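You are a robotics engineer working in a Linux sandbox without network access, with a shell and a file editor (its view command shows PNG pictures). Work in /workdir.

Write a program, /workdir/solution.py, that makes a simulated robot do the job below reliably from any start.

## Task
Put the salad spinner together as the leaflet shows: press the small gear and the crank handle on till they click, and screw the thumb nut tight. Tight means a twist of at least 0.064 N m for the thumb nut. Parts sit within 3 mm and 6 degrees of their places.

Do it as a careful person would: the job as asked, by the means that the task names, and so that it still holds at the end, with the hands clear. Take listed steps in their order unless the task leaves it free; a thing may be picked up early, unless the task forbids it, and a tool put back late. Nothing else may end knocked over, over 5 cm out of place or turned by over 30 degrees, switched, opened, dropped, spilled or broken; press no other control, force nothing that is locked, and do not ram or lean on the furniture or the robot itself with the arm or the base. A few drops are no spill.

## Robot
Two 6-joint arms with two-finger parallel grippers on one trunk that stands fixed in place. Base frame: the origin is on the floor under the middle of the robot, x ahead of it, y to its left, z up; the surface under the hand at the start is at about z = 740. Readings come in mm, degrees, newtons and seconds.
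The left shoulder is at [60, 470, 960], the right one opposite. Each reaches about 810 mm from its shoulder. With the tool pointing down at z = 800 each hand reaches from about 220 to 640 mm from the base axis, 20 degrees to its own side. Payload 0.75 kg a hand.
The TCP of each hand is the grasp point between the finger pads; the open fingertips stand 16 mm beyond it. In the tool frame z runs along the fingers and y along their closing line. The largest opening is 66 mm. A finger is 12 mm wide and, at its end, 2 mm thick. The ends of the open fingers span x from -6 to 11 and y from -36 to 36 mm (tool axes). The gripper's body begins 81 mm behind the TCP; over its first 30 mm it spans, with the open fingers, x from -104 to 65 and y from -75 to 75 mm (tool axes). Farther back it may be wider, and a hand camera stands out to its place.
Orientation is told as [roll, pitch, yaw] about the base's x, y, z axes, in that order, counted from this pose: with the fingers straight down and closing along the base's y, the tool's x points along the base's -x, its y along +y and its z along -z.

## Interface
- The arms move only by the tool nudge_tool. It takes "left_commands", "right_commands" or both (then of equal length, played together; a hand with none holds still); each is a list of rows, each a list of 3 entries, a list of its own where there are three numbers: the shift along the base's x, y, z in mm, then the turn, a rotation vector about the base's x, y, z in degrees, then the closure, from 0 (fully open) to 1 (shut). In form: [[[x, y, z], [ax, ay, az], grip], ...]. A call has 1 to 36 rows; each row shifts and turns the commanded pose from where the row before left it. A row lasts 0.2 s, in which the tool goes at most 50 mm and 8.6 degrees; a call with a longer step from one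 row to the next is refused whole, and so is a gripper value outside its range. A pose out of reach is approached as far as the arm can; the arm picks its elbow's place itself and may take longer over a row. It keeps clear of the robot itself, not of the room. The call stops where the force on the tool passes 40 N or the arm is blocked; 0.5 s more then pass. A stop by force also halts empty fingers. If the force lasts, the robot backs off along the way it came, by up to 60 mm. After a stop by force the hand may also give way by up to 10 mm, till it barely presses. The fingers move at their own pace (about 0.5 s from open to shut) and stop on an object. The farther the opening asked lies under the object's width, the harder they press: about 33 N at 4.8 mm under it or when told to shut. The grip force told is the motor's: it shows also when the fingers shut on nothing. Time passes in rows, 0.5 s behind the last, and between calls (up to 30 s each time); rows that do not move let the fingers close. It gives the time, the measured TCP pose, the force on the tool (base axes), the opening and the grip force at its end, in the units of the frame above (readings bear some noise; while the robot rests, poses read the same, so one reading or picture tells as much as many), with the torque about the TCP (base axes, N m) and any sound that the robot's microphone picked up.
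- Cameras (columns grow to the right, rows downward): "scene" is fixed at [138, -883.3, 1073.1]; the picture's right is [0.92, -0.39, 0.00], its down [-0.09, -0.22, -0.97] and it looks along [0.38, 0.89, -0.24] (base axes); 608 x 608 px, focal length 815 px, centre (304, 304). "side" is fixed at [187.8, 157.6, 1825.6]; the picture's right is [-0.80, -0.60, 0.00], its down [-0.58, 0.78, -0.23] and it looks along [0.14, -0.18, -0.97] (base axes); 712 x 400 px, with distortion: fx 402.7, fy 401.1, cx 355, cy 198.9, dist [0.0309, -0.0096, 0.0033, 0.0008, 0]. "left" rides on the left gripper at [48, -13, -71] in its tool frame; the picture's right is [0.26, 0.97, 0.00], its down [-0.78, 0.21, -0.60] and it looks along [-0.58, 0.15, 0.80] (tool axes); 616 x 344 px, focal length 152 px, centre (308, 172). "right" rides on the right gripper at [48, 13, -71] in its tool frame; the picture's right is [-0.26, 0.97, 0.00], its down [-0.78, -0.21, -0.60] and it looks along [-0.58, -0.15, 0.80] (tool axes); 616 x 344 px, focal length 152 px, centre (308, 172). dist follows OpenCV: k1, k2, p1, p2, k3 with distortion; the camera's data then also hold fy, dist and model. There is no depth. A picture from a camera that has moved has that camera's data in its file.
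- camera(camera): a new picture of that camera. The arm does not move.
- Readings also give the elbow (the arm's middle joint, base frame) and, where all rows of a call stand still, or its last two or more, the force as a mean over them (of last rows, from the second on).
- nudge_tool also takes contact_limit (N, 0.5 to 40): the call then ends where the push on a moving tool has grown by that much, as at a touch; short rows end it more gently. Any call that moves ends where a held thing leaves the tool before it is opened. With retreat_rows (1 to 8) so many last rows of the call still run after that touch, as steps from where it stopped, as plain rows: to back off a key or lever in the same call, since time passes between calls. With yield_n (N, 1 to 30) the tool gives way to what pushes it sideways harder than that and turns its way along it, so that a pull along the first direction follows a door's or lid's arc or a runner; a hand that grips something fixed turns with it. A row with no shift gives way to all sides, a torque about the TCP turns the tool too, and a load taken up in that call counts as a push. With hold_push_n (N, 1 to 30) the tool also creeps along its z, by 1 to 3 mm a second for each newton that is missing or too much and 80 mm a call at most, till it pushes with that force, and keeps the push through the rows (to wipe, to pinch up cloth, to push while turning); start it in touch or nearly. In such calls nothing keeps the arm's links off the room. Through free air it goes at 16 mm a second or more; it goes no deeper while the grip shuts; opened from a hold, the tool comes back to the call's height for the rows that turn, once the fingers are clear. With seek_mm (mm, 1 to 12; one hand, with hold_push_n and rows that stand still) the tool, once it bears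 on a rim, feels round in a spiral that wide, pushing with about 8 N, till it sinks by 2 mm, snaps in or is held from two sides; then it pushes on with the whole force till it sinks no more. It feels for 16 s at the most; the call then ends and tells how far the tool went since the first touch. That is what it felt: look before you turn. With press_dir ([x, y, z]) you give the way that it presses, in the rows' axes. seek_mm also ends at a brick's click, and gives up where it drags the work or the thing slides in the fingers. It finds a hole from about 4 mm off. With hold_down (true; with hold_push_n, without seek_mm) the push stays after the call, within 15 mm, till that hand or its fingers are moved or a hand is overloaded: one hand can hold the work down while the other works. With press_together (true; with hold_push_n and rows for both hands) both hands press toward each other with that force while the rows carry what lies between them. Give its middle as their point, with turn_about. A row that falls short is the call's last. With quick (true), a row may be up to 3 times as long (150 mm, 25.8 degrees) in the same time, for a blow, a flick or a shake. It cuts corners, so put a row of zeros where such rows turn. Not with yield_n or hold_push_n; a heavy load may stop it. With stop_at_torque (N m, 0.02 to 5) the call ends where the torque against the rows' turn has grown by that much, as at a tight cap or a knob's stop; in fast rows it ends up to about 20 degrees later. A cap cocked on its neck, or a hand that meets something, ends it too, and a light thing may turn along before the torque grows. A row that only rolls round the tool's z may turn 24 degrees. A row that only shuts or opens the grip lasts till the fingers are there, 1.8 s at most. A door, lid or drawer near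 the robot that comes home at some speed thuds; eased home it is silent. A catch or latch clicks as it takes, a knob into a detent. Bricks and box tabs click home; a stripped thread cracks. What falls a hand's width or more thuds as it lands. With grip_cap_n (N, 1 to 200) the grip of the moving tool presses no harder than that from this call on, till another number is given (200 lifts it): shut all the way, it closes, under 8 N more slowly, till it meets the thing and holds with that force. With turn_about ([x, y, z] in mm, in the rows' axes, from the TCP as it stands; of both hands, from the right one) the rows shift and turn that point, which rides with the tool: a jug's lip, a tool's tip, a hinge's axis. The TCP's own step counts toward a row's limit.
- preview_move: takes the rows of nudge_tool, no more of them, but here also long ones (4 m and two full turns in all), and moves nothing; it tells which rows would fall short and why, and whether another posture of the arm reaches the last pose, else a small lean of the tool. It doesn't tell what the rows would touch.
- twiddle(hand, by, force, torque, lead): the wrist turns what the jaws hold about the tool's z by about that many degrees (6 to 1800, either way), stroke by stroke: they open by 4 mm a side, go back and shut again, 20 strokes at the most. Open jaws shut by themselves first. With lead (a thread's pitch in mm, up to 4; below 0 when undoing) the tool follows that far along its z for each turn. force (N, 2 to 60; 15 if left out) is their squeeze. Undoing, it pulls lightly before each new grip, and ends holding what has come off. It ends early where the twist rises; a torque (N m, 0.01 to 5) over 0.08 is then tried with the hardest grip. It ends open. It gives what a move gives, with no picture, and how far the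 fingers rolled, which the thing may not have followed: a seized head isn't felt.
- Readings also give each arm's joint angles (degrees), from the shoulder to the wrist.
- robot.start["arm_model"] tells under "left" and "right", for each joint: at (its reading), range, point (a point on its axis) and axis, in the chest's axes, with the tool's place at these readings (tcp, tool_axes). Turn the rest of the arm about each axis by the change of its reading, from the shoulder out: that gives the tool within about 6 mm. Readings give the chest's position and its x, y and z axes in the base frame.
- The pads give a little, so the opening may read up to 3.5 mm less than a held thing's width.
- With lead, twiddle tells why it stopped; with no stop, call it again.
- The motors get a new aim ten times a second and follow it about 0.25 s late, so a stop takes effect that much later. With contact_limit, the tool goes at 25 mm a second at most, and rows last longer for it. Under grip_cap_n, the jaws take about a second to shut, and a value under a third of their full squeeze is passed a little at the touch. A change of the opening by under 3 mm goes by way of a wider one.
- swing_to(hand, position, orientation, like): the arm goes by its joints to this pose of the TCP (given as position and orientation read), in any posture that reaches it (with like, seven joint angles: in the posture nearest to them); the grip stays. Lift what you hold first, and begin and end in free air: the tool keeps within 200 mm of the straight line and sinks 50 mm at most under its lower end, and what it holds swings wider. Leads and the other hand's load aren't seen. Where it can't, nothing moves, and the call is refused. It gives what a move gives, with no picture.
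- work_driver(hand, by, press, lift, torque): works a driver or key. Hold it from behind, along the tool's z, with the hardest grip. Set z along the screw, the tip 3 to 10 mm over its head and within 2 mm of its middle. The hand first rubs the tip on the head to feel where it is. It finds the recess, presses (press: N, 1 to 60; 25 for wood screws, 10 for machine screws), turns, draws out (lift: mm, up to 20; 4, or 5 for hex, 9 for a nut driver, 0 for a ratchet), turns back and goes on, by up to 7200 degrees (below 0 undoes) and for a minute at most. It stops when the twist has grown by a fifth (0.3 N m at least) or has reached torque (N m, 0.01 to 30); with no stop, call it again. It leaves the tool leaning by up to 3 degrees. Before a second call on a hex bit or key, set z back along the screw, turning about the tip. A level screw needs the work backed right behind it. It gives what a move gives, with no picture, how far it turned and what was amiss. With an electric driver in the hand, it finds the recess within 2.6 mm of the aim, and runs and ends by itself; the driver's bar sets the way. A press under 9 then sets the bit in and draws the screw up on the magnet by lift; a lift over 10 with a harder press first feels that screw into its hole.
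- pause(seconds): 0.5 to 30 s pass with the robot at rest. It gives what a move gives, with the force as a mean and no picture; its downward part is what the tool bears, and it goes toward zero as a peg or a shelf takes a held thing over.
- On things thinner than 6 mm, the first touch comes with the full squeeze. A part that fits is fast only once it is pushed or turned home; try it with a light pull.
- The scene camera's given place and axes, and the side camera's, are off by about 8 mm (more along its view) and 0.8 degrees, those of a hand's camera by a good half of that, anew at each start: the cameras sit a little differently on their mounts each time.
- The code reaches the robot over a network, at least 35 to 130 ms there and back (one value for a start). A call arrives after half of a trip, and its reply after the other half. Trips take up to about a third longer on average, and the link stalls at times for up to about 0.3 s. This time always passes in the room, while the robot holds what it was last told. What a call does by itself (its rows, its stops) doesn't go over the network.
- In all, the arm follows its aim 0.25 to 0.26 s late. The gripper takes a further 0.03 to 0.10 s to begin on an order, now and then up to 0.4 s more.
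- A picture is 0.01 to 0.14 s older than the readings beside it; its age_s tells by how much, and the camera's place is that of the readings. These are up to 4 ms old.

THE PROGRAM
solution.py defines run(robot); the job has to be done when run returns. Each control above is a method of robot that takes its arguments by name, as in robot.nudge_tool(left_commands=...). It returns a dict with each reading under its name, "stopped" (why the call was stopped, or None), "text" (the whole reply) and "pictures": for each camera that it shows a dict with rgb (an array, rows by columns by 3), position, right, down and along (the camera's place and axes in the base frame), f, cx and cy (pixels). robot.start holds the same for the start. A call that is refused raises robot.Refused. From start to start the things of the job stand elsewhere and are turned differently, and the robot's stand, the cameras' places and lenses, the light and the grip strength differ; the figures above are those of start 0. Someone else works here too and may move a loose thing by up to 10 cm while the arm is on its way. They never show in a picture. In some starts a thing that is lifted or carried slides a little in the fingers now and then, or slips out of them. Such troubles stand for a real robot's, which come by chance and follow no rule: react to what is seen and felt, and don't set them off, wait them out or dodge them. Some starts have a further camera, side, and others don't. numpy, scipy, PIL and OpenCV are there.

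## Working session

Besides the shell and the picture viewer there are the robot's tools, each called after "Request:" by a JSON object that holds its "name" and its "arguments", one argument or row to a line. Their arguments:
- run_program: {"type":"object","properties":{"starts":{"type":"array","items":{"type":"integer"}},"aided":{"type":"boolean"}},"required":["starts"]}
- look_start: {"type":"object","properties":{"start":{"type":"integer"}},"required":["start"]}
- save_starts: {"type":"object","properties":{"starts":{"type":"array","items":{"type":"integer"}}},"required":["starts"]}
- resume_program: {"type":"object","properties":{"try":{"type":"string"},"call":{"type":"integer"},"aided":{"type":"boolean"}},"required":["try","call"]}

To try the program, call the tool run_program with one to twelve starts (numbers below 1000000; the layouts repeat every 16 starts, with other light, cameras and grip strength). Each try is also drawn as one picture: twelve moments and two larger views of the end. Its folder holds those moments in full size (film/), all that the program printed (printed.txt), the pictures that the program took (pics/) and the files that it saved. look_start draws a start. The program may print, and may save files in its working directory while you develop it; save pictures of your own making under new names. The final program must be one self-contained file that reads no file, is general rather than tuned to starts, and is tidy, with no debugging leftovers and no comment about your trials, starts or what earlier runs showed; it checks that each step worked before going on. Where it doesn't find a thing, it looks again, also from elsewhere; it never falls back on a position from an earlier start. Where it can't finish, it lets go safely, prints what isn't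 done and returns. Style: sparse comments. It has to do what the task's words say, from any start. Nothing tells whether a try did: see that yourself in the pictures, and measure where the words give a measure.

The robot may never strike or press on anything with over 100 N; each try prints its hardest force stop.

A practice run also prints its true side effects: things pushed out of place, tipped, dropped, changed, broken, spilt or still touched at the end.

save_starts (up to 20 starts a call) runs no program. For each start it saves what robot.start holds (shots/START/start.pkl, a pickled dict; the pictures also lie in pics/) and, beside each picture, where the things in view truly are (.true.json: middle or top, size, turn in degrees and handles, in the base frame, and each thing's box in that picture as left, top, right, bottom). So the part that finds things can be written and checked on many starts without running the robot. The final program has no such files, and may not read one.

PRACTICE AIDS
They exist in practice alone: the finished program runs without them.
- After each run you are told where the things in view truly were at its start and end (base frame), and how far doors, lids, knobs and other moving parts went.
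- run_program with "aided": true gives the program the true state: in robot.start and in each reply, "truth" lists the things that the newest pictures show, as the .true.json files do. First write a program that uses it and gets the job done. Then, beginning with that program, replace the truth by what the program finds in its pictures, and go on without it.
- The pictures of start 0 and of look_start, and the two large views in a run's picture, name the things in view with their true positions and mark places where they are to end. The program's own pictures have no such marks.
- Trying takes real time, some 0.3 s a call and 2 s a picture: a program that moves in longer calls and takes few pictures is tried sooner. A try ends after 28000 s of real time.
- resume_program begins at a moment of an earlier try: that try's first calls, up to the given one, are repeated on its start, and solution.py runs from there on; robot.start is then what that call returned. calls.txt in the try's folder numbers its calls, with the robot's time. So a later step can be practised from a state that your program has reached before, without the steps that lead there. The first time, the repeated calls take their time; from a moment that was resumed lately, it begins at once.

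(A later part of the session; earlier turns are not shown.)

```bash
cd /workdir && cat src/40_arm.py && cat t24.py hook.py x9.py build.py ed.py
```

```text
# ---------------------------------------------------------------- the arms

STIFFNESS = 4.0  # N m per degree, shoulder and elbow
REACH = 585.0  # shoulder to wrist, with the elbow still a little bent
OPEN = 66.0


class Link:
    """The robot, its latest readings and what its microphone has picked up."""

    def __init__(self, robot):
        self.robot, self.reading, self.heard = robot, robot.start, ""

    def call(self, name, **arguments):
        try:
            reply = getattr(self.robot, name)(**arguments)
        except self.robot.Refused as refusal:
            raise Failed(f"{name} was refused: {refusal}")
        if "clock" in reply:
            self.reading = reply
        self.heard += str(reply.get("heard") or "")
        return reply


class Arm:
    """Poses are true ones: the joints' readings plus the offsets that the pictures have shown."""

    def __init__(self, link, side):
        self.link, self.side, self.shoulder = link, side, shoulder(side)
        self.offset, self.lead, self.bias = np.zeros(6), np.zeros(6), np.zeros(3)
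        self.lens, self.gain = mount(side), np.ones(3)
        self.closure, self.holds, self.held, self.command = 0.0, None, None, DOWN

    def read(self, name):
        return np.asarray(self.link.reading[f"{self.side}_{name}"], float)

    @property
    def joints(self):
        R = Rotation.from_euler("xyz", self.read("orientation"), degrees=True).as_matrix() @ DOWN
        return inverse(self.side, self.read("position"), R)

    @property
    def pose(self):
        return self.forward(self.joints)

    @property
    def width(self):
        return float(self.read("gripper_width"))

    @property
    def twist(self):
        return -SIDE[self.side] * self.joints[5]

    def forward(self, q):
        return forward(self.side, q + self.offset)

    def inverse(self, p, R):
        return inverse(self.side, p, R) - self.offset

    def stretch(self, p, R):
        return norm(p - 200 * R[:, 2] - self.shoulder)

    def drawn_in(self, p, R):
        """The nearest place at that height which is in reach."""
        wrist = p - 200 * R[:, 2] - self.shoulder
        return p - unit(flat(wrist)) * max(0.0, norm(wrist[:2]) - np.sqrt(REACH ** 2 - wrist[2] ** 2))

    def look(self):
        return View(self, self.link.call("camera", camera=self.side)["pictures"][self.side], self.width)

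    def play_rows(self, rows, **limits):
        """Plays rows of (shift, turn) and keeps track of the commanded orientation."""
        for i in range(0, len(rows), 36):
            batch = [[list(map(float, shift)), list(map(float, turn)), self.closure] for shift, turn in rows[i:i + 36]]
            stopped = self.link.call("nudge_tool", **{f"{self.side}_commands": batch}, **limits)["stopped"]
            if stopped:
                self.lead, self.command = np.zeros(6), forward(self.side, self.joints)[1]
                return stopped
            for _, turn, _ in batch:
                self.command = rot(turn) @ self.command
        return None

    def roll(self, angle, step=23.0, **limits):
        """Turns the last joint alone."""
        count = int(abs(angle) / step) + 1
        return self.play_rows([(np.zeros(3), self.command[:, 2] * angle / count)] * count, **limits)

    def send(self, path):
        """Commands these joint angles, one row each."""
        poses = [forward(self.side, q) for q in [self.joints + self.lead, *path]]
        rows = []
        for (p0, R0), (p1, R1) in zip(poses, poses[1:]):
            shift, turn = p1 - p0, rotvec(R1 @ R0.T)
            parts = int(max(norm(shift) / 48, norm(turn) / 8.4)) + 1
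            rows += [(shift / parts, turn / parts)] * parts
        stopped = self.play_rows(rows)
        if not stopped:
            self.lead = path[-1] - self.joints
        return stopped

    def play(self):
        """How many degrees friction holds each joint behind its command."""
        p, R = self.pose
        return np.array([0.15, 0.13 + 0.0016 * norm(flat(p - 200 * R[:, 2] - self.shoulder)), 0.38, 0.1, 0.17, 0.1])

    def move(self, p, R, step=30.0):
        """A straight move, with each joint's command leading it by its play."""
        p0, start, play = self.pose[0], self.joints, self.play()
        change = self.inverse(p, R) - start
        count = int(max(norm(p - p0) / step, np.abs(change).max() / 6.5)) + 1
        last, lead, way, path = start, np.clip(self.lead, -play, play), np.zeros(6), []
        for t in np.arange(1, count + 1) / count:
            q = self.inverse(p0 + (p - p0) * t, self.forward(start + change * t)[1])
            way = np.where(np.abs(q - last) > 0.04 / count, np.sign(q - last), way)
            lead = np.where(way != 0, way * play, lead * 0.8)
            path.append(q + lead)
            last = q
        stopped = self.send(path)
        if not stopped:
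            play = self.play()
            moved = ((self.joints - start) * way > 0.1) | (np.abs(change) > 2)
            self.lead = np.where(moved, way * play, np.clip(self.lead, -play, play))
        return stopped

    def turn_joints(self, change):
        """Turns single joints; the others keep their commands."""
        play, start = self.play(), self.joints
        stopped = self.send([start + change + np.where(change == 0, np.clip(self.lead, -play, play), np.sign(change) * play)])
        self.lead = np.where((self.joints - start) * np.sign(change) > 0.1, np.sign(change) * play, np.clip(self.lead, -play, play))
        return stopped

    def lever(self, point):
        """How far a point of the tool moves for each degree of each joint."""
        q = self.joints
        places = [p + R @ point for p, R in map(self.forward, [q, *(q + 0.01 * np.eye(6))])]
        return 100 * (np.array(places[1:]) - places[0])

    def lower(self, p, R):
        """Comes down on the pose in shrinking steps, so that the big joints don't reverse. False if it is blocked."""
        short = False
        for _ in range(6):
            z = self.pose[0][2]
            gap = z - p[2]
            if gap < 1.5 and norm(flat(self.pose[0] - p)) < 2.5:
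                break
            step = 0.6 * gap if gap > 7 else gap
            if self.move(flat(p, z - step), R, 12.0):
                return False
            again, short = short, z - self.pose[0][2] < 0.7 * step - 3
            if short and (again or self.read("ft_force")[2] > 7):
                return False
        return True

    def rise(self, height, step=10.0):
        p, R = self.pose
        self.travel(self.drawn_in(p + height * UP, R), R, 0.0, step)

    def reset_command(self):
        """Rises a little by a call that sets the command itself, so that the command is known exactly."""
        p, R = forward(self.side, self.joints)
        p = self.drawn_in(p + 30 * UP, R)
        angles = Rotation.from_matrix(R @ DOWN).as_euler("xyz", degrees=True)
        self.link.call("swing_to", hand=self.side, position=p.tolist(), orientation=angles.tolist(),
                       like=self.read("joint angles").tolist())
        self.lead, self.command = np.zeros(6), R

    def aim(self, point, target, tolerance):
        """Swings the wrist until the shoulder alone would bring that point of the tool down on the target."""
        for _ in range(int(4 / tolerance)):
            p, R = self.pose
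            lever, miss = self.lever(point), target - p - R @ point
            miss -= lever[1] * miss[2] / lever[1, 2]
            change = np.linalg.solve(lever[3:5, :2].T, miss[:2])
            change *= np.abs(change) * np.linalg.norm(lever[3:5, :2], axis=1) > tolerance
            if not change.any():
                break
            self.turn_joints(np.r_[0, 0, 0, np.clip(change, -1, 1), 0])

    def dip(self, depth):
        return self.turn_joints(np.eye(6)[1] * depth / -self.lever(np.zeros(3))[1, 2])

    def travel(self, p, R, height, step=35.0):
        """Up to that height, across, and down to the pose."""
        p0, R0 = self.pose
        legs = [(flat(p0, height), R0)] if p0[2] < height - 8 else []
        legs += [(flat(p, height), R)] if p[2] < height - 8 else []
        for q, Q in [(self.drawn_in(*leg), leg[1]) for leg in legs] + [(p, R)]:
            if self.move(q, Q, step):
                raise Failed(f"the {self.side} arm was stopped on its way")

    def grip(self, width, **limits):
        self.closure = float(np.clip(1 - width / OPEN, 0, 1))
        self.play_rows([(np.zeros(3), np.zeros(3))] * 2, **limits)

    def push(self, p, R, force, step=4.0):
        """Goes down to the pose; where it is blocked it presses with up to that force. Gives the height left.

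        The shoulder and elbow lead by what an upright force bends them, so nothing is dragged sideways.
        """
        load, play, self.link.heard = 0.0, self.play(), ""
        for _ in range(40):
            z, q = self.pose[0][2], self.joints
            if z < p[2] + 0.7:
                break
            change = self.inverse(flat(p, max(z - step, p[2])), R) - q
            bend = -np.degrees(self.lever(np.zeros(3))[:, 2]) * [0, 1, 1, 0, 0, 0] * load / 1000 / STIFFNESS
            lead = np.where(np.abs(change) > 0.15, np.sign(change) * play, np.clip(self.lead, -play, play))
            if self.send([q + change + np.r_[lead[0], play[1], lead[2:]] + bend]):
                break
            sunk = z - self.pose[0][2]
            if "snap" in self.link.heard:
                force = 0.0
            if sunk < 0.8:
                if load >= force:
                    break
                load = min(load + 4.0, force)
            elif sunk > 0.7 * step:
                load = max(load - 8.0, 0.0)
        left = self.pose[0][2] - p[2]
        self.send([self.joints])
        return left

    def part_pose(self):
        p, R = self.pose
        return Pose(p + R @ self.held.p, R @ self.held.R)

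    def tool_pose(self, p, R):
        """The tool's pose that brings the held part to this pose."""
        tool = R @ self.held.R.T
        return p - tool @ self.held.p, tool


class Calibration:
    """Finds the joints' offsets from round parts that lie level, at a known height, and are seen more than once."""

    def __init__(self, arms):
        self.arms, self.sightings = list(arms), []

    def add(self, view, name, pose, height, group):
        pose = fit(SHAPES[name], [view], pose, (3, 2, 1.5), (50, 50, 50), 20.0)
        if pose.support < 0.8 or pose.count < 60:
            return
        spread = np.linalg.inv(pose.info)[:5, :5] * 0.7 + np.diag([0.5, 0.5, 0.7, 0.2, 0.2]) ** 2
        self.sightings.append((view.arm, inverse(view.arm.side, *view.read), view.R.T @ (pose.p - view.p),
                               view.R.T @ pose.R[:, 2], np.linalg.cholesky(np.linalg.inv(spread)).T, height, group))

    def update(self):
        groups = list({s[-1]: 0 for s in self.sightings})

        def seen(x):
            for arm, q, p, axis, weight, height, group in self.sightings:
                tool_p, tool_R = forward(arm.side, q + x[:12].reshape(2, 6)[self.arms.index(arm)])
                yield tool_p + tool_R @ p, np.degrees(tool_R @ axis), weight, height, groups.index(group)

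        def misses(x):
            return np.concatenate([weight @ np.r_[p - flat(x[12 + 2 * i:], height), -axis[1], axis[0]]
                                   for p, axis, weight, height, i in seen(x)])

        if not groups:
            return
        x = np.concatenate([arm.offset for arm in self.arms])
        x = np.concatenate([x] + [np.median([s[0][:2] for s in seen(x) if s[-1] == i], 0) for i in range(len(groups))])
        usual = np.tile([0.9, 1.0, 1.5, 2.2, 2.2, 2.5], 2)
        for scale in (8.0, 2.0):
            x, _ = solve(misses, x, scale, lambda v: v[:12] / usual, steps=3)
        for arm, offset in zip(self.arms, x[:12].reshape(2, 6)):
            arm.offset = offset
from lg import *
r=Run('028'); V=r.d['views']
idx=[i for i,v in enumerate(V) if v['side']=='right' and v['call']>72]; print([(i,V[i]['call']) for i in idx])
ims=[]
for a,b in zip(idx[::2],idx[1::2]):
    A,B=r.view(a),r.view(b); c=B.pixels(np.array([373.,90,760])).astype(int)
    foot=B.pixels(np.array([374.,89,741])+np.vstack([turned((q,0),(q,30)) for q in range(50,100,4)]))
    ch=lambda v:np.diff(np.log(gaussian_filter(v.rgb,(1,1,0))+15),axis=2)
    d=np.linalg.norm(ch(A)-ch(B),axis=2); D=np.dstack([np.clip(d*1200,0,255)]*3)
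    for im in (A.rgb[...,::-1],B.rgb[...,::-1],D):
        o=crop(im.astype(np.uint8),c[0]-50,c[1]-35,c[0]+50,c[1]+45,4)
        if im is D:
            for u in foot[::3]: cv2.circle(o,tuple(((u-c+[50.5,35.5])*4).astype(int)),1,(255,0,255),-1)
        ims.append(o)
sheet(ims,3)


# ================================================================ dev hooks
import pickle, base64, traceback, time
np.set_printoptions(precision=2, suppress=True, linewidth=220)
LOG, FITS, STATES, TRUTH, BASE = [], [], {}, {}, [0]
_call, _look, _fit = Link.call, Arm.look, fit
KNOWN = ('left_', 'right_', 'chest', 'clock', 'taken', 'stops so far', 'left joints', 'right joints')
def call(self, name, **k):
    r = _call(self, name, **k)
    LOG.append((name, k, {a: b for a, b in r.items() if a != 'pictures'}))
    for t in r.get('truth', []): TRUTH[t['name'].split()[-1]] = t
    for l in r['text'].splitlines():
        if not l.startswith(KNOWN): print(f'   [{len(LOG)}] {l[:170]}')
    return r
Link.call = call
_vinit = View.__init__
VIEWS = []
def vinit(self, arm, picture, width):
    _vinit(self, arm, picture, width); self.index = len(VIEWS); self.call = len(LOG)
    VIEWS.append(dict(side=arm.side, call=len(LOG), width=width, picture={**{a: b for a, b in picture.items() if a != 'rgb'}, 'png': cv2.imencode('.png', np.ascontiguousarray(picture['rgb']))[1]}, truth=dict(TRUTH)))
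View.__init__ = vinit
def fit(shape, views, guess, *a, **k):
    r = _fit(shape, views, guess, *a, **k); v = views[0]
    name = next((n for D in (SHAPES, HELD) for n, s in D.items() if s is shape), "stud" if shape is STUD_TIP else '?')
    FITS.append(dict(view=v.index, name=name, guess=(guess.p, guess.R), args=(a, k), result=(r.p, r.R, r.support, r.count), hidden=v.hidden,
                     arm=(v.arm.offset.copy(), v.arm.lens, v.arm.gain, v.arm.bias), by=traceback.extract_stack()[-2].name, by2=traceback.extract_stack()[-3].name))
    return r
def freeze(o):
    if isinstance(o, Pose): return ('Pose', dict(o.__dict__))
    if isinstance(o, Table): return ('Table', {a: b for a, b in o.__dict__.items() if a not in ('cells', 'margin')} | {'tray': cv2.imencode('.png', o.tray)[1]})
    if isinstance(o, dict): return {a: freeze(b) for a, b in o.items()}
    return o
def thaw(o):
    if isinstance(o, tuple) and len(o) == 2 and isinstance(o[0], str) and o[0] == 'Pose':
        p = Pose([0, 0, 0]); p.__dict__.update(o[1]); return p
    if isinstance(o, tuple) and len(o) == 2 and isinstance(o[0], str) and o[0] == 'Table':
        t = Table.__new__(Table); t.__dict__.update(o[1]); t.tray = cv2.imdecode(t.tray, 0)
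        t.cells = np.dstack([*(np.indices(t.SIZE) * t.STEP + t.CORNER[:, None, None]), np.zeros(t.SIZE)])
        t.margin = sum(cv2.distanceTransform(m, cv2.DIST_L2, 5) for m in (t.tray, 1 - t.tray)) * t.STEP
        return t
    if isinstance(o, dict): return {a: thaw(b) for a, b in o.items()}
    return o
def mark(job, tag):
    STATES[tag] = pickle.dumps(dict(call=len(LOG)+BASE[0], job={a: freeze(b) for a, b in job.__dict__.items() if a not in ('link', 'arms', 'calibration', 'views')},
        arms={s: {a: freeze(b) for a, b in m.__dict__.items() if a != 'link'} for s, m in job.arms.items()},
        sight=[(s[0].side,) + tuple(s[1:]) for s in job.calibration.sightings]))
    print(f'== {tag} at call {len(LOG)+BASE[0]} clock {job.link.reading["clock"]} pics {len(VIEWS)} cpu {time.process_time():.0f} wall {time.time()-T0:.0f}')
def restore(job, blob):
    d = pickle.loads(base64.b64decode(blob)); job.__dict__.update(thaw(d['job'])); BASE[0] = d['call']
    for s, m in job.arms.items(): m.__dict__.update(thaw(d['arms'][s]))
    job.calibration.sightings = [(job.arms[s[0]],) + tuple(s[1:]) for s in d['sight']]
def dump():
    pickle.dump(dict(log=LOG, fits=FITS, views=VIEWS, states=STATES), open('log.pkl', 'wb'))
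def tr(name):
    t = TRUTH.get(name)
    return f"T({t['centre'][0]:.0f},{t['centre'][1]:.0f} z{t['foot_top_z'][0]:.0f} y{t['yaw']:.0f} t{t['tilt']})" if t and 'tilt' in t else ''
def v3(p): return ','.join(f'{x:.1f}' for x in p)
def ps(p): return f'({v3(p.p)} y{heading(p.R[:, 0]):.0f} t{tilt_of(p.R):.1f}' + (f' s{p.support:.2f}/{p.count})' if p.count else ')') if p else 'None'

def after(cls, name, say):
    inner = getattr(cls, name)
    def outer(self, *a, **k):
        r = inner(self, *a, **k); text = say(self, r, *a, **k)
        if text: print(f' {len(LOG)+BASE[0]} {name}: {text}')
        return r
    setattr(cls, name, outer)
def ori_s(arm): p, R = arm.pose; return f'{arm.side[0]} lean{tilt_of(R @ DOWN):.0f} q6 {arm.twist:.0f} str{arm.stretch(p, R):.0f}'
def part_s(arm): return f'{ps(arm.part_pose())} {tr(arm.holds)} F{arm.read("ft_force")[2]:.0f}' if arm.holds else ''
def survey_s(j, r):
    err = lambda n, p: v3(p.at(9.9 * (n == 'wheel')) - flat(TRUTH[n]['centre'], TRUTH[n]['foot_top_z'][0])) if n in TRUTH else v3(p.p)
    return ' '.join(f'{n}({err(n, p)})' for n, p in j.parts.items()) + f' front {j.table.front:.0f} ' + ' '.join(f'{s[0]}[{v3(a.offset)}]' for s, a in j.arms.items())
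after(Job, 'survey', survey_s)
after(Job, 'choose_spot', lambda j, r: v3(r))
after(Job, 'search', lambda j, r, n: f'{n} {ps(r)} {tr(n)}')
after(Job, 'inspect', lambda j, r, arm, n: f'{n} {ps(j.parts[n])} {tr(n)}')
after(Job, 'find_stud', lambda j, r, v: f'{ps(j.parts["lid"])} s{FITS[-1]["result"][2]:.2f} gear {ps(j.parts["gear"])} {tr("gear")}')
after(Job, 'pick', lambda j, r, arm, n, lean: f'{n} {ps(j.parts[n])} {ori_s(arm)} w{arm.width} held {v3(arm.held.p)} {tr(n)}')
after(Job, 'measure', lambda j, r, arm: f'gap {r:.1f} off {v3((arm.part_pose().p - j.entry(arm.holds))[:2])} held {v3(arm.held.p)} s{[f for f in FITS if f["name"] == arm.holds][-1]["result"][2]:.2f} w{arm.width} {part_s(arm)}' + (f' on {ps(j.parts[SEATS[arm.holds].parent])}' if arm.holds in SMALL else ''))
after(Job, 'check_bowl', lambda j, r, b: f'{r:.3f}')
after(Job, 'release', lambda j, r, arm: '')
after(Job, 'set_down', lambda j, r, arm, p, Q: v3(p))
after(Job, 'seated', lambda j, r, arm, n: f'{r} {ps(j.parts[n])} rel {v3(j.parts[n].p - j.parts[SEATS[n].parent].at(SEATS[n].x, SEATS[n].home))} {tr(n)}')
after(Arm, 'push', lambda arm, r, p, R, force, *a: f'{force} {part_s(arm)}')
after(Arm, 'dip', lambda arm, r, d: part_s(arm))
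after(Arm, 'lower', lambda arm, r, p, R: '' if r else f'BLOCKED {v3(arm.pose[0] - p)}')
after(Arm, 'roll', lambda arm, r, a, *b, **k: '' if a < 0 else f'{a:.0f} tcp {v3(arm.pose[0])} q6 {arm.twist:.0f} T{arm.read("torque")[2]} w{arm.width} {tr("nut")} {tr("lid")}')
def whole(j, first=0, last=99):
    j.next = getattr(j, 'next', first)
    for i, (words, step) in enumerate(j.steps()):
        if j.next <= i <= last:
            if not j.attempt(step, TRIES): print('NOT DONE', words); break
            j.next = i + 1; mark(j, str(i))
    j.attempt(j.clear_hands)
TRIES = 3; T0 = time.time()
def run(robot):
    for t in robot.start.get('truth', []): TRUTH[t['name'].split()[-1]] = t
    j=Job(robot)
    if STATE: restore(j,STATE)
    try: go(j)
    except Exception: traceback.print_exc(file=__import__('sys').stdout)
    dump()
def go(j): whole(j)
import sys,glob,pickle,base64
# usage: build.py [exp.py [run tag]]   (no args: final program)
src=''.join(open(f).read() for f in sorted(glob.glob('/workdir/src/*.py')))
if len(sys.argv)>1:
    src+=open('/workdir/hook.py').read()
    blob=None
    if len(sys.argv)>2:
        d=pickle.load(open(glob.glob(f'/workdir/runs/{sys.argv[2]}*/log.pkl')[0],'rb')); b=d['states'][sys.argv[3]]; print('resume at call',pickle.loads(b)['call']); blob=base64.b64encode(b).decode()
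    src+=f'\nSTATE={blob!r}\n'+open(sys.argv[1]).read()
open('/workdir/solution.py','w').write(src); compile(src,'s','exec')
def sub(f,a,b,n=1):
    f='/workdir/'+f; s=open(f).read(); assert s.count(a)==n,(f,a,s.count(a)); open(f,'w').write(s.replace(a,b))
J='src/50_job.py'; A='src/40_arm.py'; F='src/35_find.py'; S='src/30_shapes.py'; V='src/20_vision.py'
```

```bash
cd /workdir && cat src/10_geometry.py src/20_vision.py
```

```text
"""Assembles the salad spinner by visual servoing with the two hand cameras (mm, degrees, newtons)."""
from collections import namedtuple

import cv2
import numpy as np
from scipy.ndimage import gaussian_filter, gaussian_filter1d, map_coordinates
from scipy.spatial.transform import Rotation

UP = np.array([0.0, 0.0, 1.0])
DOWN = np.diag([-1.0, 1.0, -1.0])
FLANGE = np.array([[0.0, 0.0, 1.0], [0.0, 1.0, 0.0], [-1.0, 0.0, 0.0]])
SIDE = {"left": 1, "right": -1}
TABLE = 740.0


class Failed(Exception):
    pass


# ---------------------------------------------------------------- geometry

def rot(vector):
    return Rotation.from_rotvec(np.radians(np.asarray(vector, float))).as_matrix()


def rotvec(matrix):
    return np.degrees(Rotation.from_matrix(matrix).as_rotvec())


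def spin(angle):
    return rot(UP * angle)


def norm(v):
    return float(np.linalg.norm(v))


def unit(v):
    return np.asarray(v, float) / max(norm(v), 1e-9)


def flat(v, z=0.0):
    return np.array([v[0], v[1], z], float)


def heading(v):
    return float(np.degrees(np.arctan2(v[1], v[0])))


def toward(angle):
    return spin(angle)[:, 0]


def wrap(angle, period=360.0):
    return (angle + period / 2) % period - period / 2


def swing(a, b):
    """The smallest rotation that takes direction a to direction b."""
    axis = np.cross(a, b)
    return rot(unit(axis) * np.degrees(np.arctan2(norm(axis), np.dot(a, b))))


def tilt_of(R):
    return float(np.degrees(np.arccos(np.clip(R[2, 2], -1, 1))))


def ramp(x, low, high):
    return np.clip((x - low) / (high - low), 0, 1)


def solve(residuals, x, scale, priors, steps=4):
    """Gauss-Newton with Cauchy weights on the residuals and plain weights on the priors."""
    x = np.array(x, float)
    both = lambda v: np.concatenate([residuals(v), priors(v)])
    plain = len(priors(x))
    for _ in range(steps):
        r = both(x)
        J = np.column_stack([(both(x + d) - r) * 1e3 for d in np.eye(len(x)) * 1e-3])
        w = 1 / (1 + (r / scale) ** 2)
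        w[len(w) - plain:] = 1
        H = J.T @ (J * w[:, None]) + 1e-9 * np.eye(len(x))
        x -= np.linalg.solve(H, J.T @ (w * r))
    return x, H


def shoulder(side):
    return np.array([60.0, 470.0 * SIDE[side], 960.0])


def forward(side, q):
    s = -SIDE[side]
    R = spin(s * q[0]) @ rot([0, q[1], 0])
    p = shoulder(side) + R @ [60, 0, 300]
    R = R @ rot([0, q[2] - 90, 0])
    p = p + R @ [300, 0, 0]
    R = R @ rot([s * q[3], 0, 0]) @ rot([0, q[4], 0]) @ rot([s * q[5], 0, 0])
    return p + R @ [200, 0, 0], R @ FLANGE


def inverse(side, p, R):
    s = -SIDE[side]
    w = p - 200 * R[:, 2] - shoulder(side)
    upper, d = np.hypot(60, 300), min(norm(w), 605.0)
    lift = np.degrees(np.arctan2(w[2], np.hypot(w[0], w[1]))
                      + np.arccos(np.clip((upper ** 2 + d ** 2 - 9e4) / (2 * upper * d), -1, 1)))
    bend = np.degrees(np.arccos(np.clip((upper ** 2 + 9e4 - d ** 2) / (600 * upper), -1, 1)))
    q1 = 90 - lift - heading([300, 60])
    q2 = 270 - lift - bend - q1
    wrist = (spin(heading(w)) @ rot([0, q1 + q2 - 90, 0])).T @ R @ FLANGE.T
    a, b, c = Rotation.from_matrix(wrist).as_euler("XYX", degrees=True)
    return np.array([s * heading(w), q1, q2, s * a, b, s * c])


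# ---------------------------------------------------------------- pictures

def mount(side):
    """Nominal place and axes (rows: right, down, along) of a hand's camera in its tool frame."""
    s = -SIDE[side]
    along = unit([-0.5767, -0.1526 * s, 0.8025])
    right = unit([-0.256 * s, 0.9667, 0])
    right = unit(right - along * (along @ right))
    return np.array([48.05, 12.8 * s, -70.8]), np.array([right, np.cross(along, right), along])


def finger_edges(width):
    """Points and tangents on the outline of both fingers, in the tool frame."""
    points, tangents = [], []
    for s in (1, -1):
        for a, b, t in (((8.65, 2.0, 15.65), (15.55, 16.6, -18), np.linspace(0.08, 1, 24)),
                        ((-1.04, 0.14, 15.65), (8.65, 0.14, 15.65), np.linspace(0.2, 0.8, 6)),
                        ((-25.2, 6.8, -52), (-1.04, 0.11, 15.65), np.linspace(0, 0.95, 36))):
            a, b = (np.array([x, s * (width / 2 + y), z]) for x, y, z in (a, b))
            points.append(a + (b - a) * t[:, None])
            tangents.append(np.tile(unit(b - a) * s, (len(t), 1)))
    return np.vstack(points), np.vstack(tangents)


FINGER_SLICES = [(15.65, -1.0, 8.7, 0.0, 2.0), (-18, -13.0, 15.6, 0.0, 16.6), (-35, -19.0, 24.0, 2.0, 26.0),
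                 (-52, -25.2, 31.0, 5.0, 33.0), (-62, -27.0, 28.0, 5.0, 33.0)]


def finger_solids(width):
    for s in (1, -1):
        boxes = [[(x, s * (width / 2 + y), z) for x in (x0, x1) for y in (y0, y1)]
                 for z, x0, x1, y0, y1 in FINGER_SLICES]
        for a, b in zip(boxes, boxes[1:]):
            yield np.array(a + b)


class View:
    """One picture of a hand's camera, with the pose that the arm read for its tool."""

    def __init__(self, arm, picture, width):
        self.arm, self.width = arm, width
        self.rgb = np.asarray(picture["rgb"], np.float32)
        self.f, self.centre = picture["f"], np.array([picture["cx"], picture["cy"]]) - 0.5
        place, axes = mount(arm.side)
        u, _, v = np.linalg.svd(np.array([picture["right"], picture["down"], picture["along"]]).T @ axes)
        self.read = np.asarray(picture["position"], float) - u @ v @ place - arm.bias, u @ v
        self.hidden, self.maps = [], {}
        self.place()

    def place(self):
        self.p, self.R = self.arm.forward(inverse(self.arm.side, *self.read))
        place, axes = self.arm.lens
        self.eye, self.axes = self.p + self.R @ place, axes @ self.R.T
        return self

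    def hide(self, solids):
        self.hidden = list(solids)
        self.maps.pop("clear", None)

    def pixels(self, points):
        c = (np.asarray(points) - self.eye) @ self.axes.T
        return self.f * c[..., :2] / np.maximum(c[..., 2:], 4.0) + self.centre

    def on_plane(self, uv, z):
        uv = (np.asarray(uv, float) - self.centre) / self.f
        d = np.concatenate([uv, np.ones(uv.shape[:-1] + (1,))], -1) @ self.axes
        return self.eye + d * (z - self.eye[2]) / np.minimum(d[..., 2:], -1e-3)

    def clear(self):
        """1 where neither the fingers nor what they hold hide the room."""
        if "clear" not in self.maps:
            mask = np.ones(self.rgb.shape[:2], np.uint8)
            for solid in [self.p + s @ self.R.T for s in finger_solids(self.width)] + self.hidden:
                uv = self.pixels(solid).astype(np.float32)
                cv2.fillConvexPoly(mask, np.rint(cv2.convexHull(uv)).astype(np.int32), 0)
            mask[0] = mask[-50:] = mask[:, [0, -1]] = 0
            self.maps["clear"] = cv2.erode(mask, np.ones((3, 3), np.uint8)).astype(np.float32)
        return self.maps["clear"]

    def colour(self, name):
        """How much each pixel looks like that colour, 0 to 1."""
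        if name not in self.maps:
            r, g, b = np.moveaxis(gaussian_filter(self.rgb, (0.5, 0.5, 0)) * self.arm.gain + 5, 2, 0)
            rg, gb = np.log(r / g), np.log(g / b)
            self.maps[name] = {
                "green": lambda: ramp(-rg, 0.02, 0.22) * ramp(gb, 0.1, 0.26),
                "ring": lambda: ramp(-rg, -0.08, 0.1) * ramp(gb, 0.03, 0.1),
                "orange": lambda: ramp(rg, 0.28, 0.46) * ramp(gb / np.maximum(rg, 0.3), 0.45, 0.75),
                "red": lambda: ramp(rg - 1.3 * gb, 0.0, 0.35) * ramp(rg, 0.15, 0.4),
                "white": lambda: ramp(-np.hypot(rg - 0.03, gb - 0.07), -0.27, -0.12) * ramp(g, 70, 125),
                "wood": lambda: ramp(-np.hypot(rg - 0.22, (gb - 0.36) * 0.7), -0.17, -0.11) * ramp(g, 55, 75),
                "amber": lambda: (r - b) / 90,
                "dark": lambda: -np.log(r + g + b + 60) * 1.5,
            }[name]().astype(np.float32)
        return self.maps[name]

    def sample(self, image, uv):
        return map_coordinates(image, [uv[..., 1], uv[..., 0]], order=1, mode="nearest")

    def edges(self, uv, normals, colour, span):
        """Where the colour ends along each outward normal, and how sure that is."""
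        s = np.arange(-span - 3, span + 3.01, 0.25)
        line = uv[:, None] + s[None, :, None] * normals[:, None]
        layers = [90 * self.colour(colour)] if colour == "amber" else np.moveaxis(self.rgb, 2, 0)
        slopes = [gaussian_filter1d(self.sample(layer, line), 2.6, axis=1, order=1) * 4 for layer in layers]
        strength = np.sqrt(sum(g ** 2 for g in slopes))
        like = gaussian_filter1d(self.sample(self.colour(colour), line), 2, axis=1)
        gate = np.clip(np.roll(like, 7, 1) - np.roll(like, -7, 1), 0, 1)
        peak = (strength >= np.roll(strength, 1, 1)) & (strength > np.roll(strength, -1, 1))
        score = np.sqrt(np.minimum(strength, 60)) * gate * peak * (1 - 0.35 * (s / (span + 1)) ** 2)
        i, k = np.arange(len(uv)), np.argmax(score[:, 12:-12], 1) + 12
        a, b, c = strength[i, k - 1], strength[i, k], strength[i, k + 1]
        offset = s[k] + 0.25 * np.clip(0.5 * (a - c) / np.minimum(a - 2 * b + c, -1e-6), -1, 1)
        return uv + offset[:, None] * normals, ramp(score[i, k], 0.25, 1.8)

    def from_above(self, image, z, corner, size, step):
        """The image laid flat on the plane at height z; rows run along x, columns along y."""
        x, y = np.meshgrid(*(corner[i] + step * np.arange(size[i]) for i in (0, 1)), indexing="ij")
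        uv = self.pixels(np.dstack([x, y, np.full(x.shape, z)])).astype(np.float32)
        return cv2.remap(image, uv[..., 0], uv[..., 1], cv2.INTER_LINEAR)


def calibrate_lens(side, views):
    """The camera's true place on the gripper, from the outline of the open fingers."""
    place, axes = mount(side)

    def pixels(points, x, view):
        c = (points - place - x[..., None, :3]) @ (rot(x[3:]) if x.ndim == 1 else np.eye(3)) @ axes.T
        return view.f * c[..., :2] / c[..., 2:] + view.centre

    def outline(view, x):
        points, tangents = finger_edges(view.width)
        uv = pixels(points, x, view)
        t = pixels(points + 0.1 * tangents, x, view) - uv
        return points, uv, np.c_[t[:, 1], -t[:, 0]] / np.linalg.norm(t, axis=1)[:, None]

    grid = np.mgrid[-16:16.1:1, -13:13.1:1, -19.5:19.6:1.5].reshape(3, -1).T
    score = np.zeros(len(grid))
    for view in views:
        points, _, normals = (a[::2] for a in outline(view, np.zeros(6)))
        uv = np.clip(np.rint(pixels(points, grid, view)).astype(int), 0, np.array(view.rgb.shape[1::-1]) - 1)
        slope = sum(gaussian_filter(view.colour("dark"), 2, order=order)[uv[..., 1], uv[..., 0]] * normals[:, i]
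                    for i, order in enumerate([(0, 1), (1, 0)]))
        score -= np.clip(slope, -0.09, 0.09).sum(1)
    x = np.r_[grid[np.argmax(score)], 0, 0, 0]
    for span in (5, 3, 2):
        seen = []
        for view in views:
            points, uv, normals = outline(view, x)
            seen.append((view, points, normals, *view.edges(uv, normals, "dark", span)))
        misses = lambda v: np.concatenate([np.sum((pixels(p, v, w) - e) * n, 1) * k for w, p, n, e, k in seen])
        x, _ = solve(misses, x, span / 7, lambda v: v * np.repeat([0.07, 1.2], 3) * np.sqrt(len(views)))
    return place + x[:3], axes @ rot(x[3:]).T



def white_balance(view):
    """Channel gains that give the table top its usual colour."""
    top = view.from_above(view.rgb * view.clear()[..., None], TABLE, (260, -550), (100, 275), 4.0).reshape(-1, 3) + 5
    ratios = np.log(top[:, :2] / top[:, 1:])
    usual = middle = np.array([0.22, 0.35])
    for radius in (0.17, 0.1, 0.07):
        wood = (np.linalg.norm(ratios - middle, axis=1) < radius) & (top[:, 1] > 60)
        if wood.sum() < 200:
            return np.ones(3)
        middle = np.median(ratios[wood], 0)
    return np.exp([usual[0] - middle[0], 0, middle[1] - usual[1]]) * 130 / np.median(top[wood, 1])
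```

```bash
cd /workdir && cat src/30_shapes.py src/35_find.py lg.py dev.py; cat runs/028*/printed.txt | cut -c1-220
```

```text
# ---------------------------------------------------------------- the parts' shapes

def circle(radius, z, x=0.0, count=48):
    a = np.linspace(0, 2 * np.pi, count, endpoint=False)
    return np.c_[x + radius * np.cos(a), radius * np.sin(a), np.full(count, float(z))]


def turned(*profile, x=0.0, count=48):
    return np.vstack([circle(r, z, x, count) for r, z in profile])


def teeth(count, profile, z0, z1):
    tooth = np.array([(r, s * half, z) for r, half in profile for s in (1, -1) for z in (z0, z1)], float)
    return [tooth @ spin(360 * i / count).T for i in range(count)]


def bar(x0, x1, half, z0, z1):
    return np.array([(x, y, z) for x in (x0, x1) for y in (-half, half) for z in (z0, z1)], float)


class Shape:
    """Convex solids whose joint outline shows in one colour, and rings that bound a colour or a dark hole."""

    def __init__(self, colour, solids, rings=()):
        self.colour, self.solids, self.rings = colour, solids, rings

    def outline(self, view, p, R, spacing=2.0):
        """Visible edges as (points in the part's frame, pixels, outward normals, colour)."""
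        found = []
        hulls = []
        for solid in self.solids:
            uv = view.pixels(p + solid @ R.T)
            order = cv2.convexHull(uv.astype(np.float32), returnPoints=False).ravel()
            hulls.append((solid[order], uv[order]))
        if hulls:
            points, uv, normals = map(np.vstack, zip(*(self.along(view, p, R, *h, spacing) for h in hulls)))
            mask = np.zeros(np.array(view.rgb.shape[:2]) * 2, np.uint8)
            for _, corners in hulls:
                cv2.fillConvexPoly(mask, np.rint(corners * 32).astype(np.int32), 1, shift=4)
            free = view.sample(mask.astype(np.float32), (uv + normals) * 2) < 0.4
            found.append((points[free], uv[free], normals[free], self.colour))
        for ring, colour, side in self.rings:
            points, uv, normals = self.along(view, p, R, ring, view.pixels(p + ring @ R.T), spacing / 2)
            found.append((points, uv, normals * side, colour))
        visible = []
        for points, uv, normals, colour in found:
            keep = np.minimum(view.sample(view.clear(), uv), view.sample(view.clear(), uv + normals)) > 0.9
            visible.append((points[keep], uv[keep], normals[keep], colour))
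        return [edge for edge in visible if len(edge[0])]

    @staticmethod
    def along(view, p, R, corners, uv, spacing):
        step = np.roll(uv, -1, 0) - uv
        length = np.maximum(np.linalg.norm(step, axis=1), 1e-6)
        ends = np.cumsum(length)
        count = int(np.clip(ends[-1] / spacing, 8, 260))
        at = (np.arange(count) + 0.5) * ends[-1] / count
        i = np.searchsorted(ends, at)
        points = corners[i] + (np.roll(corners, -1, 0) - corners)[i] * (1 - (ends[i] - at) / length[i])[:, None]
        sense = np.sign(np.sum(uv[:, 0] * step[:, 1] - uv[:, 1] * step[:, 0]))
        return points, view.pixels(p + points @ R.T), sense * np.c_[step[i, 1], -step[i, 0]] / length[i, None]


class Pose:
    """A part's pose: p is the middle of its underside, R's third column its axis."""

    def __init__(self, p, R=np.eye(3), support=0.0, count=0, info=None):
        self.p, self.R, self.support, self.count, self.info = np.array(p, float), R, support, count, info

    def at(self, x=0.0, z=0.0):
        return self.p + self.R @ [x, 0, z]


def fit(shape, views, guess, spans=(6, 3, 2, 1.5), shift=(30, 30, 30), tilt=5.0, turn=0.01, axes=np.eye(3)):
    """Fits the shape's edges to the pictures. shift, tilt and turn say how well the guess is known on those axes."""
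    sigma = np.r_[shift, np.ones(2) * tilt, turn]
    pose = lambda v: (guess.p + axes @ v[:3], rot(axes @ v[3:]) @ guess.R)
    x, H, seen = np.zeros(6), None, []

    def misses(v):
        p, R = pose(v)
        return np.concatenate([np.sum((w.pixels(p + m @ R.T) - e) * n, 1) * k for w, m, n, e, k in seen])

    for span in spans:
        seen = [(view, points, normals, *view.edges(uv, normals, colour, span))
                for view in views for points, uv, normals, colour in shape.outline(view, *pose(x))]
        if not seen:
            return Pose(guess.p, guess.R)
        x, H = solve(misses, x, max(0.35, span / 5), lambda v: v / sigma, steps=3)
    sure = np.concatenate([k for *_, k in seen])
    hits = (np.abs(misses(x)) < 0.9 * sure) & (sure > 0.25)
    return Pose(*pose(x), float(hits.mean()), int(hits.sum()), H)


STUD, PIN = 49.5, 48.0
SHAPES = {
    "bowl": Shape("ring", [], [(circle(74, 4), "ring", 1)]),
    "basket": Shape("green", [turned((62, 0), (78, 60), (78, 64))]),
    "disc": Shape("orange", [turned((79, 7.5), (79, 10.5))]),
    "lid": Shape("white", [turned((91, 6), (91, 9))], [(circle(6, 21), "dark", 1)]),
    "gear": Shape("orange", [turned((11.5, 0), (11.5, 10), (10.5, 13.5), count=24)]
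                  + teeth(12, [(11, 2.0), (16.3, 0.7)], 0, 10)),
    "wheel": Shape("green", [turned((33, 0), (33, 8)), turned((11, 8), (11, 22), count=24), bar(0, PIN + 3, 5.7, 16, 22),
                             turned((9.2, 21), (9.2, 22), x=PIN, count=24), turned((4, 22), (4, 37), x=PIN, count=16)]
                   + teeth(30, [(32.5, 2.0), (37.5, 0.7)], 0, 8), [(circle(5.3, 22), "dark", 1)]),
    "nut": Shape("red", [turned((9, 0), (13.5, 3), (13.5, 14), count=32)]),
    "handle": Shape("white", [turned((9.5, 0), (9.5, 20), count=32), turned((9.5, 16), (12, 20), (12, 26), (9, 30), count=32)]),
}
HELD = {**SHAPES, "basket": Shape("green", SHAPES["basket"].solids, [
    (circle(74.4, 56), "green", -1), (circle(69.3, 36.5), "green", 1), (circle(67.5, 30), "green", -1)])}
STUD_TIP = Shape("dark", [turned((4, -9), (4, -1), (3.2, 0), count=16)])


# ---------------------------------------------------------------- finding parts

# radius and height of the round face that shows best from above
FACES = {"bowl": (74, 4), "basket": (78, 62), "disc": (79, 8), "lid": (91, 9),
         "wheel": (35, 6), "gear": (14, 8), "nut": (13.5, 10), "handle": (12, 20)}
WORKTOP = np.array([[225.0, -640.0], [715.0, 640.0]])


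def round_mask(radius, size):
    return (np.hypot(*np.ogrid[-size:size + 1, -size:size + 1]) <= radius).astype(np.float32)


def candidates(view, name, base, near=None, within=None):
    """Places on the plane at height base where a round patch has the part's colour and size."""
    radius, level = FACES[name]
    step = 2.0 if radius < 40 else 4.0
    low, high = WORKTOP if near is None else (near[:2] - within, near[:2] + within)
    corner, size = low - radius - 20, ((high - low + 2 * radius + 40) / step).astype(int)
    clear = view.from_above(view.clear(), base + level, corner, size, step)
    like = view.from_above(view.colour(SHAPES[name].colour), base + level, corner, size, step) * clear
    band = lambda a, b: round_mask(b / step, int(b / step) + 1) - round_mask(a / step, int(b / step) + 1)
    bands = (band(61, 74), band(25, 55)) if name == "bowl" else (band(-1, radius), band(radius + 4, radius + 14))
    (inside, seen), (outside, _) = (
        [cv2.filter2D(m, -1, k / k.sum(), borderType=cv2.BORDER_CONSTANT) for m in (like, clear)] for k in bands)
    score = (inside / (seen + 0.02) - outside / (_ + 0.02)) * (np.minimum(seen, _) > (0.7 if radius < 40 else 0.4))
    found = []
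    for _ in range(4):
        i = np.array(np.unravel_index(np.argmax(score), score.shape))
        if score[tuple(i)] < 0.25:
            break
        if np.all(corner + i * step > low) and np.all(corner + i * step < high):
            found.append((np.r_[corner + i * step, base], float(score[tuple(i)])))
        cv2.circle(score, (int(i[1]), int(i[0])), int(1.5 * radius / step), 0, -1)
    return found


def best_turn(view, pose, colour, inside, outside, angles):
    """The pose turned about its axis so that the inside points show the colour and the others don't."""
    def mean(points, R):
        uv = view.pixels(pose.p + points @ R.T)
        seen = view.sample(view.clear(), uv)
        return np.sum(view.sample(view.colour(colour), uv) * seen), np.sum(seen)

    def contrast(R):
        (a, m), (b, n) = mean(inside, R), mean(outside, R)
        return (a / m - b / n) * min(m / len(inside) * 1.5, 1) if min(m, n) > 1 else 0.0

    scores = [contrast(pose.R @ spin(a)) for a in angles]
    return Pose(pose.p, pose.R @ spin(angles[int(np.argmax(scores))]), pose.support, pose.count, pose.info), max(scores)


def with_turn(view, name, pose):
    """Finds how the part is turned, for those where it shows."""
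    if name == "wheel":
        arm = np.array([(x, y, 22) for x in range(30, 56, 3) for y in (-4, 0, 4)] + [(PIN, 0, z) for z in range(22, 37)])
        return best_turn(view, pose, "green", arm, np.vstack([arm @ spin(a).T for a in (-30, 30)]), range(0, 360, 2))[0]
    if name == "gear":
        tips = np.vstack([circle(r, 10, count=12) for r in (13, 14, 15)])
        return best_turn(view, pose, "orange", tips, tips @ spin(15).T, range(0, 30, 3))[0]
    if name == "lid":
        stud = np.array([(STUD + x, y, z) for x, y in ((0, 0), (2.5, 0), (-2.5, 0), (0, 2.5), (0, -2.5)) for z in range(24, 54, 3)])
        return best_turn(view, pose, "dark", stud, np.vstack([stud @ spin(a).T for a in (-25, 25)]), range(0, 360, 2))[0]
    return pose


def detect(view, name, base=TABLE + 2, near=None, within=None, avoid=()):
    """The best fit of the part in the picture, or None."""
    best = None
    for p, score in candidates(view, name, base, near, within):
        if any(norm(flat(p - c)) < r for c, r in avoid):
            continue
        big = FACES[name][0] > 40
        pose = fit(SHAPES[name], [view], with_turn(view, name, Pose(p)), (8, 4, 2, 1.5) if big else (4, 2, 1.5),
                   (30, 30, 3), 3.0 if big else 0.7, 3.0 if name in ("wheel", "gear") else 0.01)
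        pose = with_turn(view, name, pose) if name == "lid" else pose
        pose.score = score * pose.support
        if pose.support > 0.5 and abs(pose.p[2] - base) < 22 and (best is None or pose.score > best.score):
            best = pose
    return best


def slide(shape, view, guess, turns=(0,)):
    """The held part's pose, searched along the ways in which it can slide, tip and turn in the fingers."""
    edges = [e for e in shape.outline(view, guess.p, guess.R, 4.0) if e[3] == shape.colour]
    if not edges:
        return guess
    points, _, normals = (np.vstack([e[i] for e in edges]) for i in range(3))
    pivot, best = view.p + 8 * view.R[:, 2], (-np.inf, guess)
    like, clear, limit = view.colour(shape.colour), view.clear(), np.array(view.rgb.shape[1::-1]) - 1
    at = lambda image, uv: image[tuple(np.moveaxis(np.clip(np.rint(uv), 0, limit).astype(int), 2, 0)[::-1])]
    shifts = np.mgrid[-6:6.1:1.0, 0:1, -9:30.1:1.5].reshape(3, -1).T
    for tip in range(-15, 16, 3):
        swung = rot(view.R[:, 1] * tip)
        p = pivot + swung @ (guess.p - pivot) + shifts @ view.R.T
        for turn in turns:
            R = swung @ guess.R @ spin(turn)
            uv = view.pixels(p[:, None] + points @ R.T)
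            seen = at(clear, uv)
            step = (at(like, uv - 2.5 * normals) - at(like, uv + 2.5 * normals)) * seen
            score = step.sum(1) / (seen.sum(1) + 0.2 * len(points)) - 0.004 * (abs(tip) + np.linalg.norm(shifts, axis=1))
            best = max(best, (score.max(), Pose(p[np.argmax(score)], R)), key=lambda c: c[0])
    return best[1]
from dev import *
def ori(o): return Rotation.from_euler('xyz',o,degrees=True).as_matrix()@DOWN
class Run:
    def __init__(s,tag):
        s.dir=glob.glob(f'/workdir/runs/{tag}*/')[0]; s.d=pickle.load(open(s.dir+'log.pkl','rb')); s.log=s.d['log']; s.fits=s.d['fits']; s.cache={}
    def view(s,i,arm=None,hidden=()):
        r=s.d['views'][i]; a=FakeArm(r['side'])
        if arm is None: arm=next((f['arm'] for f in s.fits[::-1] if f['view']==i),None) or next(f['arm'] for f in s.fits[::-1] if s.d['views'][f['view']]['side']==r['side'])
        a.offset,a.lens,a.gain,a.bias=arm
        pic=dict(r['picture']); pic['rgb']=cv2.imdecode(pic['png'],1); v=View(a,pic,r['width']); v.hide(hidden); v.truth=r['truth']; v.call=r['call']; return v
    def calls(s,a,b,h):
        for i in range(a,min(b,len(s.log))):
            n,k,r=s.log[i]
            if 'clock' not in r: print(i+1,n,k); continue
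            rows=k.get(h+'_commands'); d=np.sum([x[0] for x in rows],0) if rows else None; w=np.sum([x[1] for x in rows],0) if rows else None
            print(i+1,n[:5],r['clock'],'n',len(rows or ()),d,w,'->',r[h+'_position'],r[h+'_orientation'],'F',r[h+'_ft_force'],'w',r[h+'_gripper_width'],r['stopped'] or '')
    def show(s,sel,n=5,size=380,name='a'):
        ims=[]
        for f in sel:
            v=s.view(f['view'],f['arm'],f['hidden']); p,R,su,c=f['result']
            ims.append(draw(v,STUD_TIP if f['name']=='stud' else SHAPES[f['name']],Pose(p,R),size,text=f"v{f['view']} {f['name']} {f['by']} {su:.2f}/{c}"))
        sheet(ims,n,name)
    def pics(s,idx,n=3,k=1,name='a'):
        sheet([cv2.resize(cv2.imdecode(s.d['views'][i]['picture']['png'],1)[...,::-1],None,fx=k,fy=k,interpolation=cv2.INTER_CUBIC) for i in idx],n,name)
import glob,pickle,json,sys,time
exec(''.join(open(f).read() for f in sorted(glob.glob('/workdir/src/[123]*.py'))))
from util import load,truth,crop
np.set_printoptions(precision=2,suppress=True,linewidth=200)
class FakeArm:
    def __init__(s,side): s.side=side; s.lens=mount(side); s.gain=np.ones(3); s.bias=np.zeros(3); s.offset=np.zeros(6)
    def forward(s,q): return forward(s.side,q+s.offset)
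def start_view(s,h):
    st=load(s); a=FakeArm(h); v=View(a,st['pictures'][h],st[h+'_gripper_width'])
    a.lens=calibrate_lens(h,[v]); v.place(); v.maps={}; a.gain=white_balance(v); v.maps={}
    return v
def views_of(run,start):
    L=pickle.load(open(f'/workdir/runs/{run}/log.pkl','rb')); st=load(start); last=st
    arms={h:FakeArm(h) for h in SIDE}; V={}
    for h in SIDE: V[h]=View(arms[h],st['pictures'][h],st[h+'_gripper_width'])
    for i,(n,k,r) in enumerate(L):
        if 'left_position' in r: last=r
        if n=='camera' and k['camera'] in SIDE:
            h=k['camera']; V[i]=View(arms[h],r['pictures'][h],last[h+'_gripper_width']); V[i].reading=last
    for h in SIDE:
        o=[v for v in V.values() if v.arm.side==h and v.width>60][:4]
        arms[h].lens=calibrate_lens(h,o); V[h].place(); V[h].maps={}; arms[h].gain=white_balance(V[h])
    for v in V.values(): v.place(); v.maps={}
    return V,arms
def draw(view,shape,pose,size=440,half=None,gam=.8,text=''):
    E=shape.outline(view,pose.p,pose.R,1.5)
    U=np.vstack([e[1] for e in E]) if E else view.pixels(pose.p)[None]
    c=(U.min(0)+U.max(0))/2; half=half or max(np.ptp(U,axis=0).max()*.58,15); k=size/2/half
    o=cv2.warpAffine(np.ascontiguousarray(view.rgb[...,::-1]),np.array([[k,0,size/2-k*c[0]],[0,k,size/2-k*c[1]]]),(size,size),flags=cv2.INTER_CUBIC)
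    o=(255*(np.clip(o,0,255)/255)**gam).astype(np.uint8)
    for u in U: cv2.circle(o,tuple(np.rint(((u-c)*k+size/2)*16).astype(int)),12,(255,0,255),-1,cv2.LINE_AA,4)
    if text: cv2.putText(o,text,(3,13),0,.42,(0,255,255),1,cv2.LINE_AA)
    return o
def sheet(ims,n=3,name='a'):
    ims=list(ims)
    while len(ims)%n: ims.append(np.zeros_like(ims[0]))
    cv2.imwrite(f'/workdir/v/{name}.png',np.vstack([np.hstack(ims[i:i+n]) for i in range(0,len(ims),n)]))
 22 survey: bowl(521.4,126.6,739.5) basket(431.7,492.4,744.9) disc(576.9,376.9,744.3) lid(547.0,-100.8,744.8) wheel(385.5,-213.3,741.1) nut(342.6,-82.2,741.9) handle(599.4,-220.0,742.6) gear(321.4,233.3,742.2) front 307 
== 0 at call 22 clock 38.4 pics 10 cpu 24 wall 71
 26 inspect: bowl (521.3,130.1,741.2 y-0 t0.1 s0.99/246) 
 26 choose_spot: 376.0,92.0,740.0
 38 pick: nut (341.7,-81.5,743.6 y-0 t0.0 s0.88/45) r lean0 q6 -132 str479 w26.3 held 1.9,0.0,19.5 
 48 push: 0.0 (338.3,-340.4,737.2 y-159 t0.5)  F4
 50 set_down: 340.0,-340.0,740.0
 54 inspect: bowl (521.2,129.8,741.0 y-0 t0.2 s1.00/245) 
 72 inspect: bowl (373.9,88.9,741.2 y-0 t0.7 s1.00/246) 
== 1 at call 72 clock 126.1 pics 17 cpu 26 wall 189
 74 inspect: bowl (374.2,88.9,741.0 y-0 t0.5 s1.00/250) 
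 84 pick: basket (430.4,491.0,744.4 y-0 t0.2 s0.94/128) l lean0 q6 -3 str375 w23.8 held 1.4,-0.0,28.8 
 87 measure: gap 101.7 off 0.1,2.4 held 0.6,0.2,30.4 s0.36 w23.8 (374.4,91.5,851.5 y-54 t0.4)  F0
 88 check_bowl: 0.071
 93 measure: gap 24.7 off 0.2,-0.1 held 0.6,0.2,30.4 s0.32 w23.8 (374.5,89.1,774.8 y-54 t0.2)  F2
 95 dip: (373.1,91.0,761.9 y-54 t0.6)  F0
 101 push: 0.0 (373.3,89.9,747.8 y-54 t0.3)  F-0
 102 measure: gap -2.3 off -1.0,0.8 held 0.6,0.2,30.4 s0.32 w23.8 (373.3,89.9,747.8 y-54 t0.3)  F-0
 105 push: 4 (373.5,89.8,747.6 y-54 t0.4)  F-0
 110 seated: True (373.0,90.3,749.2 y-0 t0.2 s0.93/201) rel -1.3,1.3,-0.8 
== 2 at call 110 clock 163.3 pics 25 cpu 29 wall 258
 112 inspect: basket (373.0,90.2,749.1 y-0 t0.3 s0.93/198) 
 122 pick: disc (577.1,377.3,743.6 y-0 t0.2 s1.00/177) l lean0 q6 -3 str531 w11.0 held 4.5,-0.0,26.8 
 125 measure: gap 50.0 off -0.4,-0.3 held 3.5,0.1,27.3 s0.89 w11.0 (372.7,90.2,856.7 y-40 t0.5)  F-2
Trouble: the spinner has been moved.
 136 push: 0.0 (577.0,375.1,743.5 y0 t0.4)  F-2
 138 set_down: 577.1,377.3,743.6
 141 inspect: basket (375.8,89.3,747.1 y0 t2.9 s0.71/153) 
 151 pick: disc (576.8,376.1,743.0 y0 t0.1 s1.00/173) l lean0 q6 -3 str532 w10.9 held 3.9,0.0,26.4 
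 154 measure: gap 53.0 off 0.1,0.9 held 3.3,0.1,26.5 s0.93 w10.9 (374.3,93.0,858.1 y-40 t0.2)  F-1
Trouble: the spinner has been moved.
 164 push: 0.0 (578.5,375.7,743.5 y-0 t0.5)  F-0
 166 set_down: 576.8,376.1,743.0
 169 inspect: basket (375.4,90.1,747.5 y0 t2.5 s0.63/137) 
 179 pick: disc (578.9,376.9,743.6 y0 t0.1 s1.00/171) l lean0 q6 -3 str530 w10.7 held 2.1,0.0,25.6 
 182 measure: gap 52.1 off -0.7,2.5 held 1.9,0.1,26.5 s0.95 w10.7 (372.2,93.7,857.1 y-40 t0.7)  F-1
Trouble: the spinner has been moved.
NOT DONE put the drive disc on
 192 push: 0.0 (580.4,375.5,743.1 y-0 t0.5)  F-1
 194 set_down: 578.9,376.9,743.6
```

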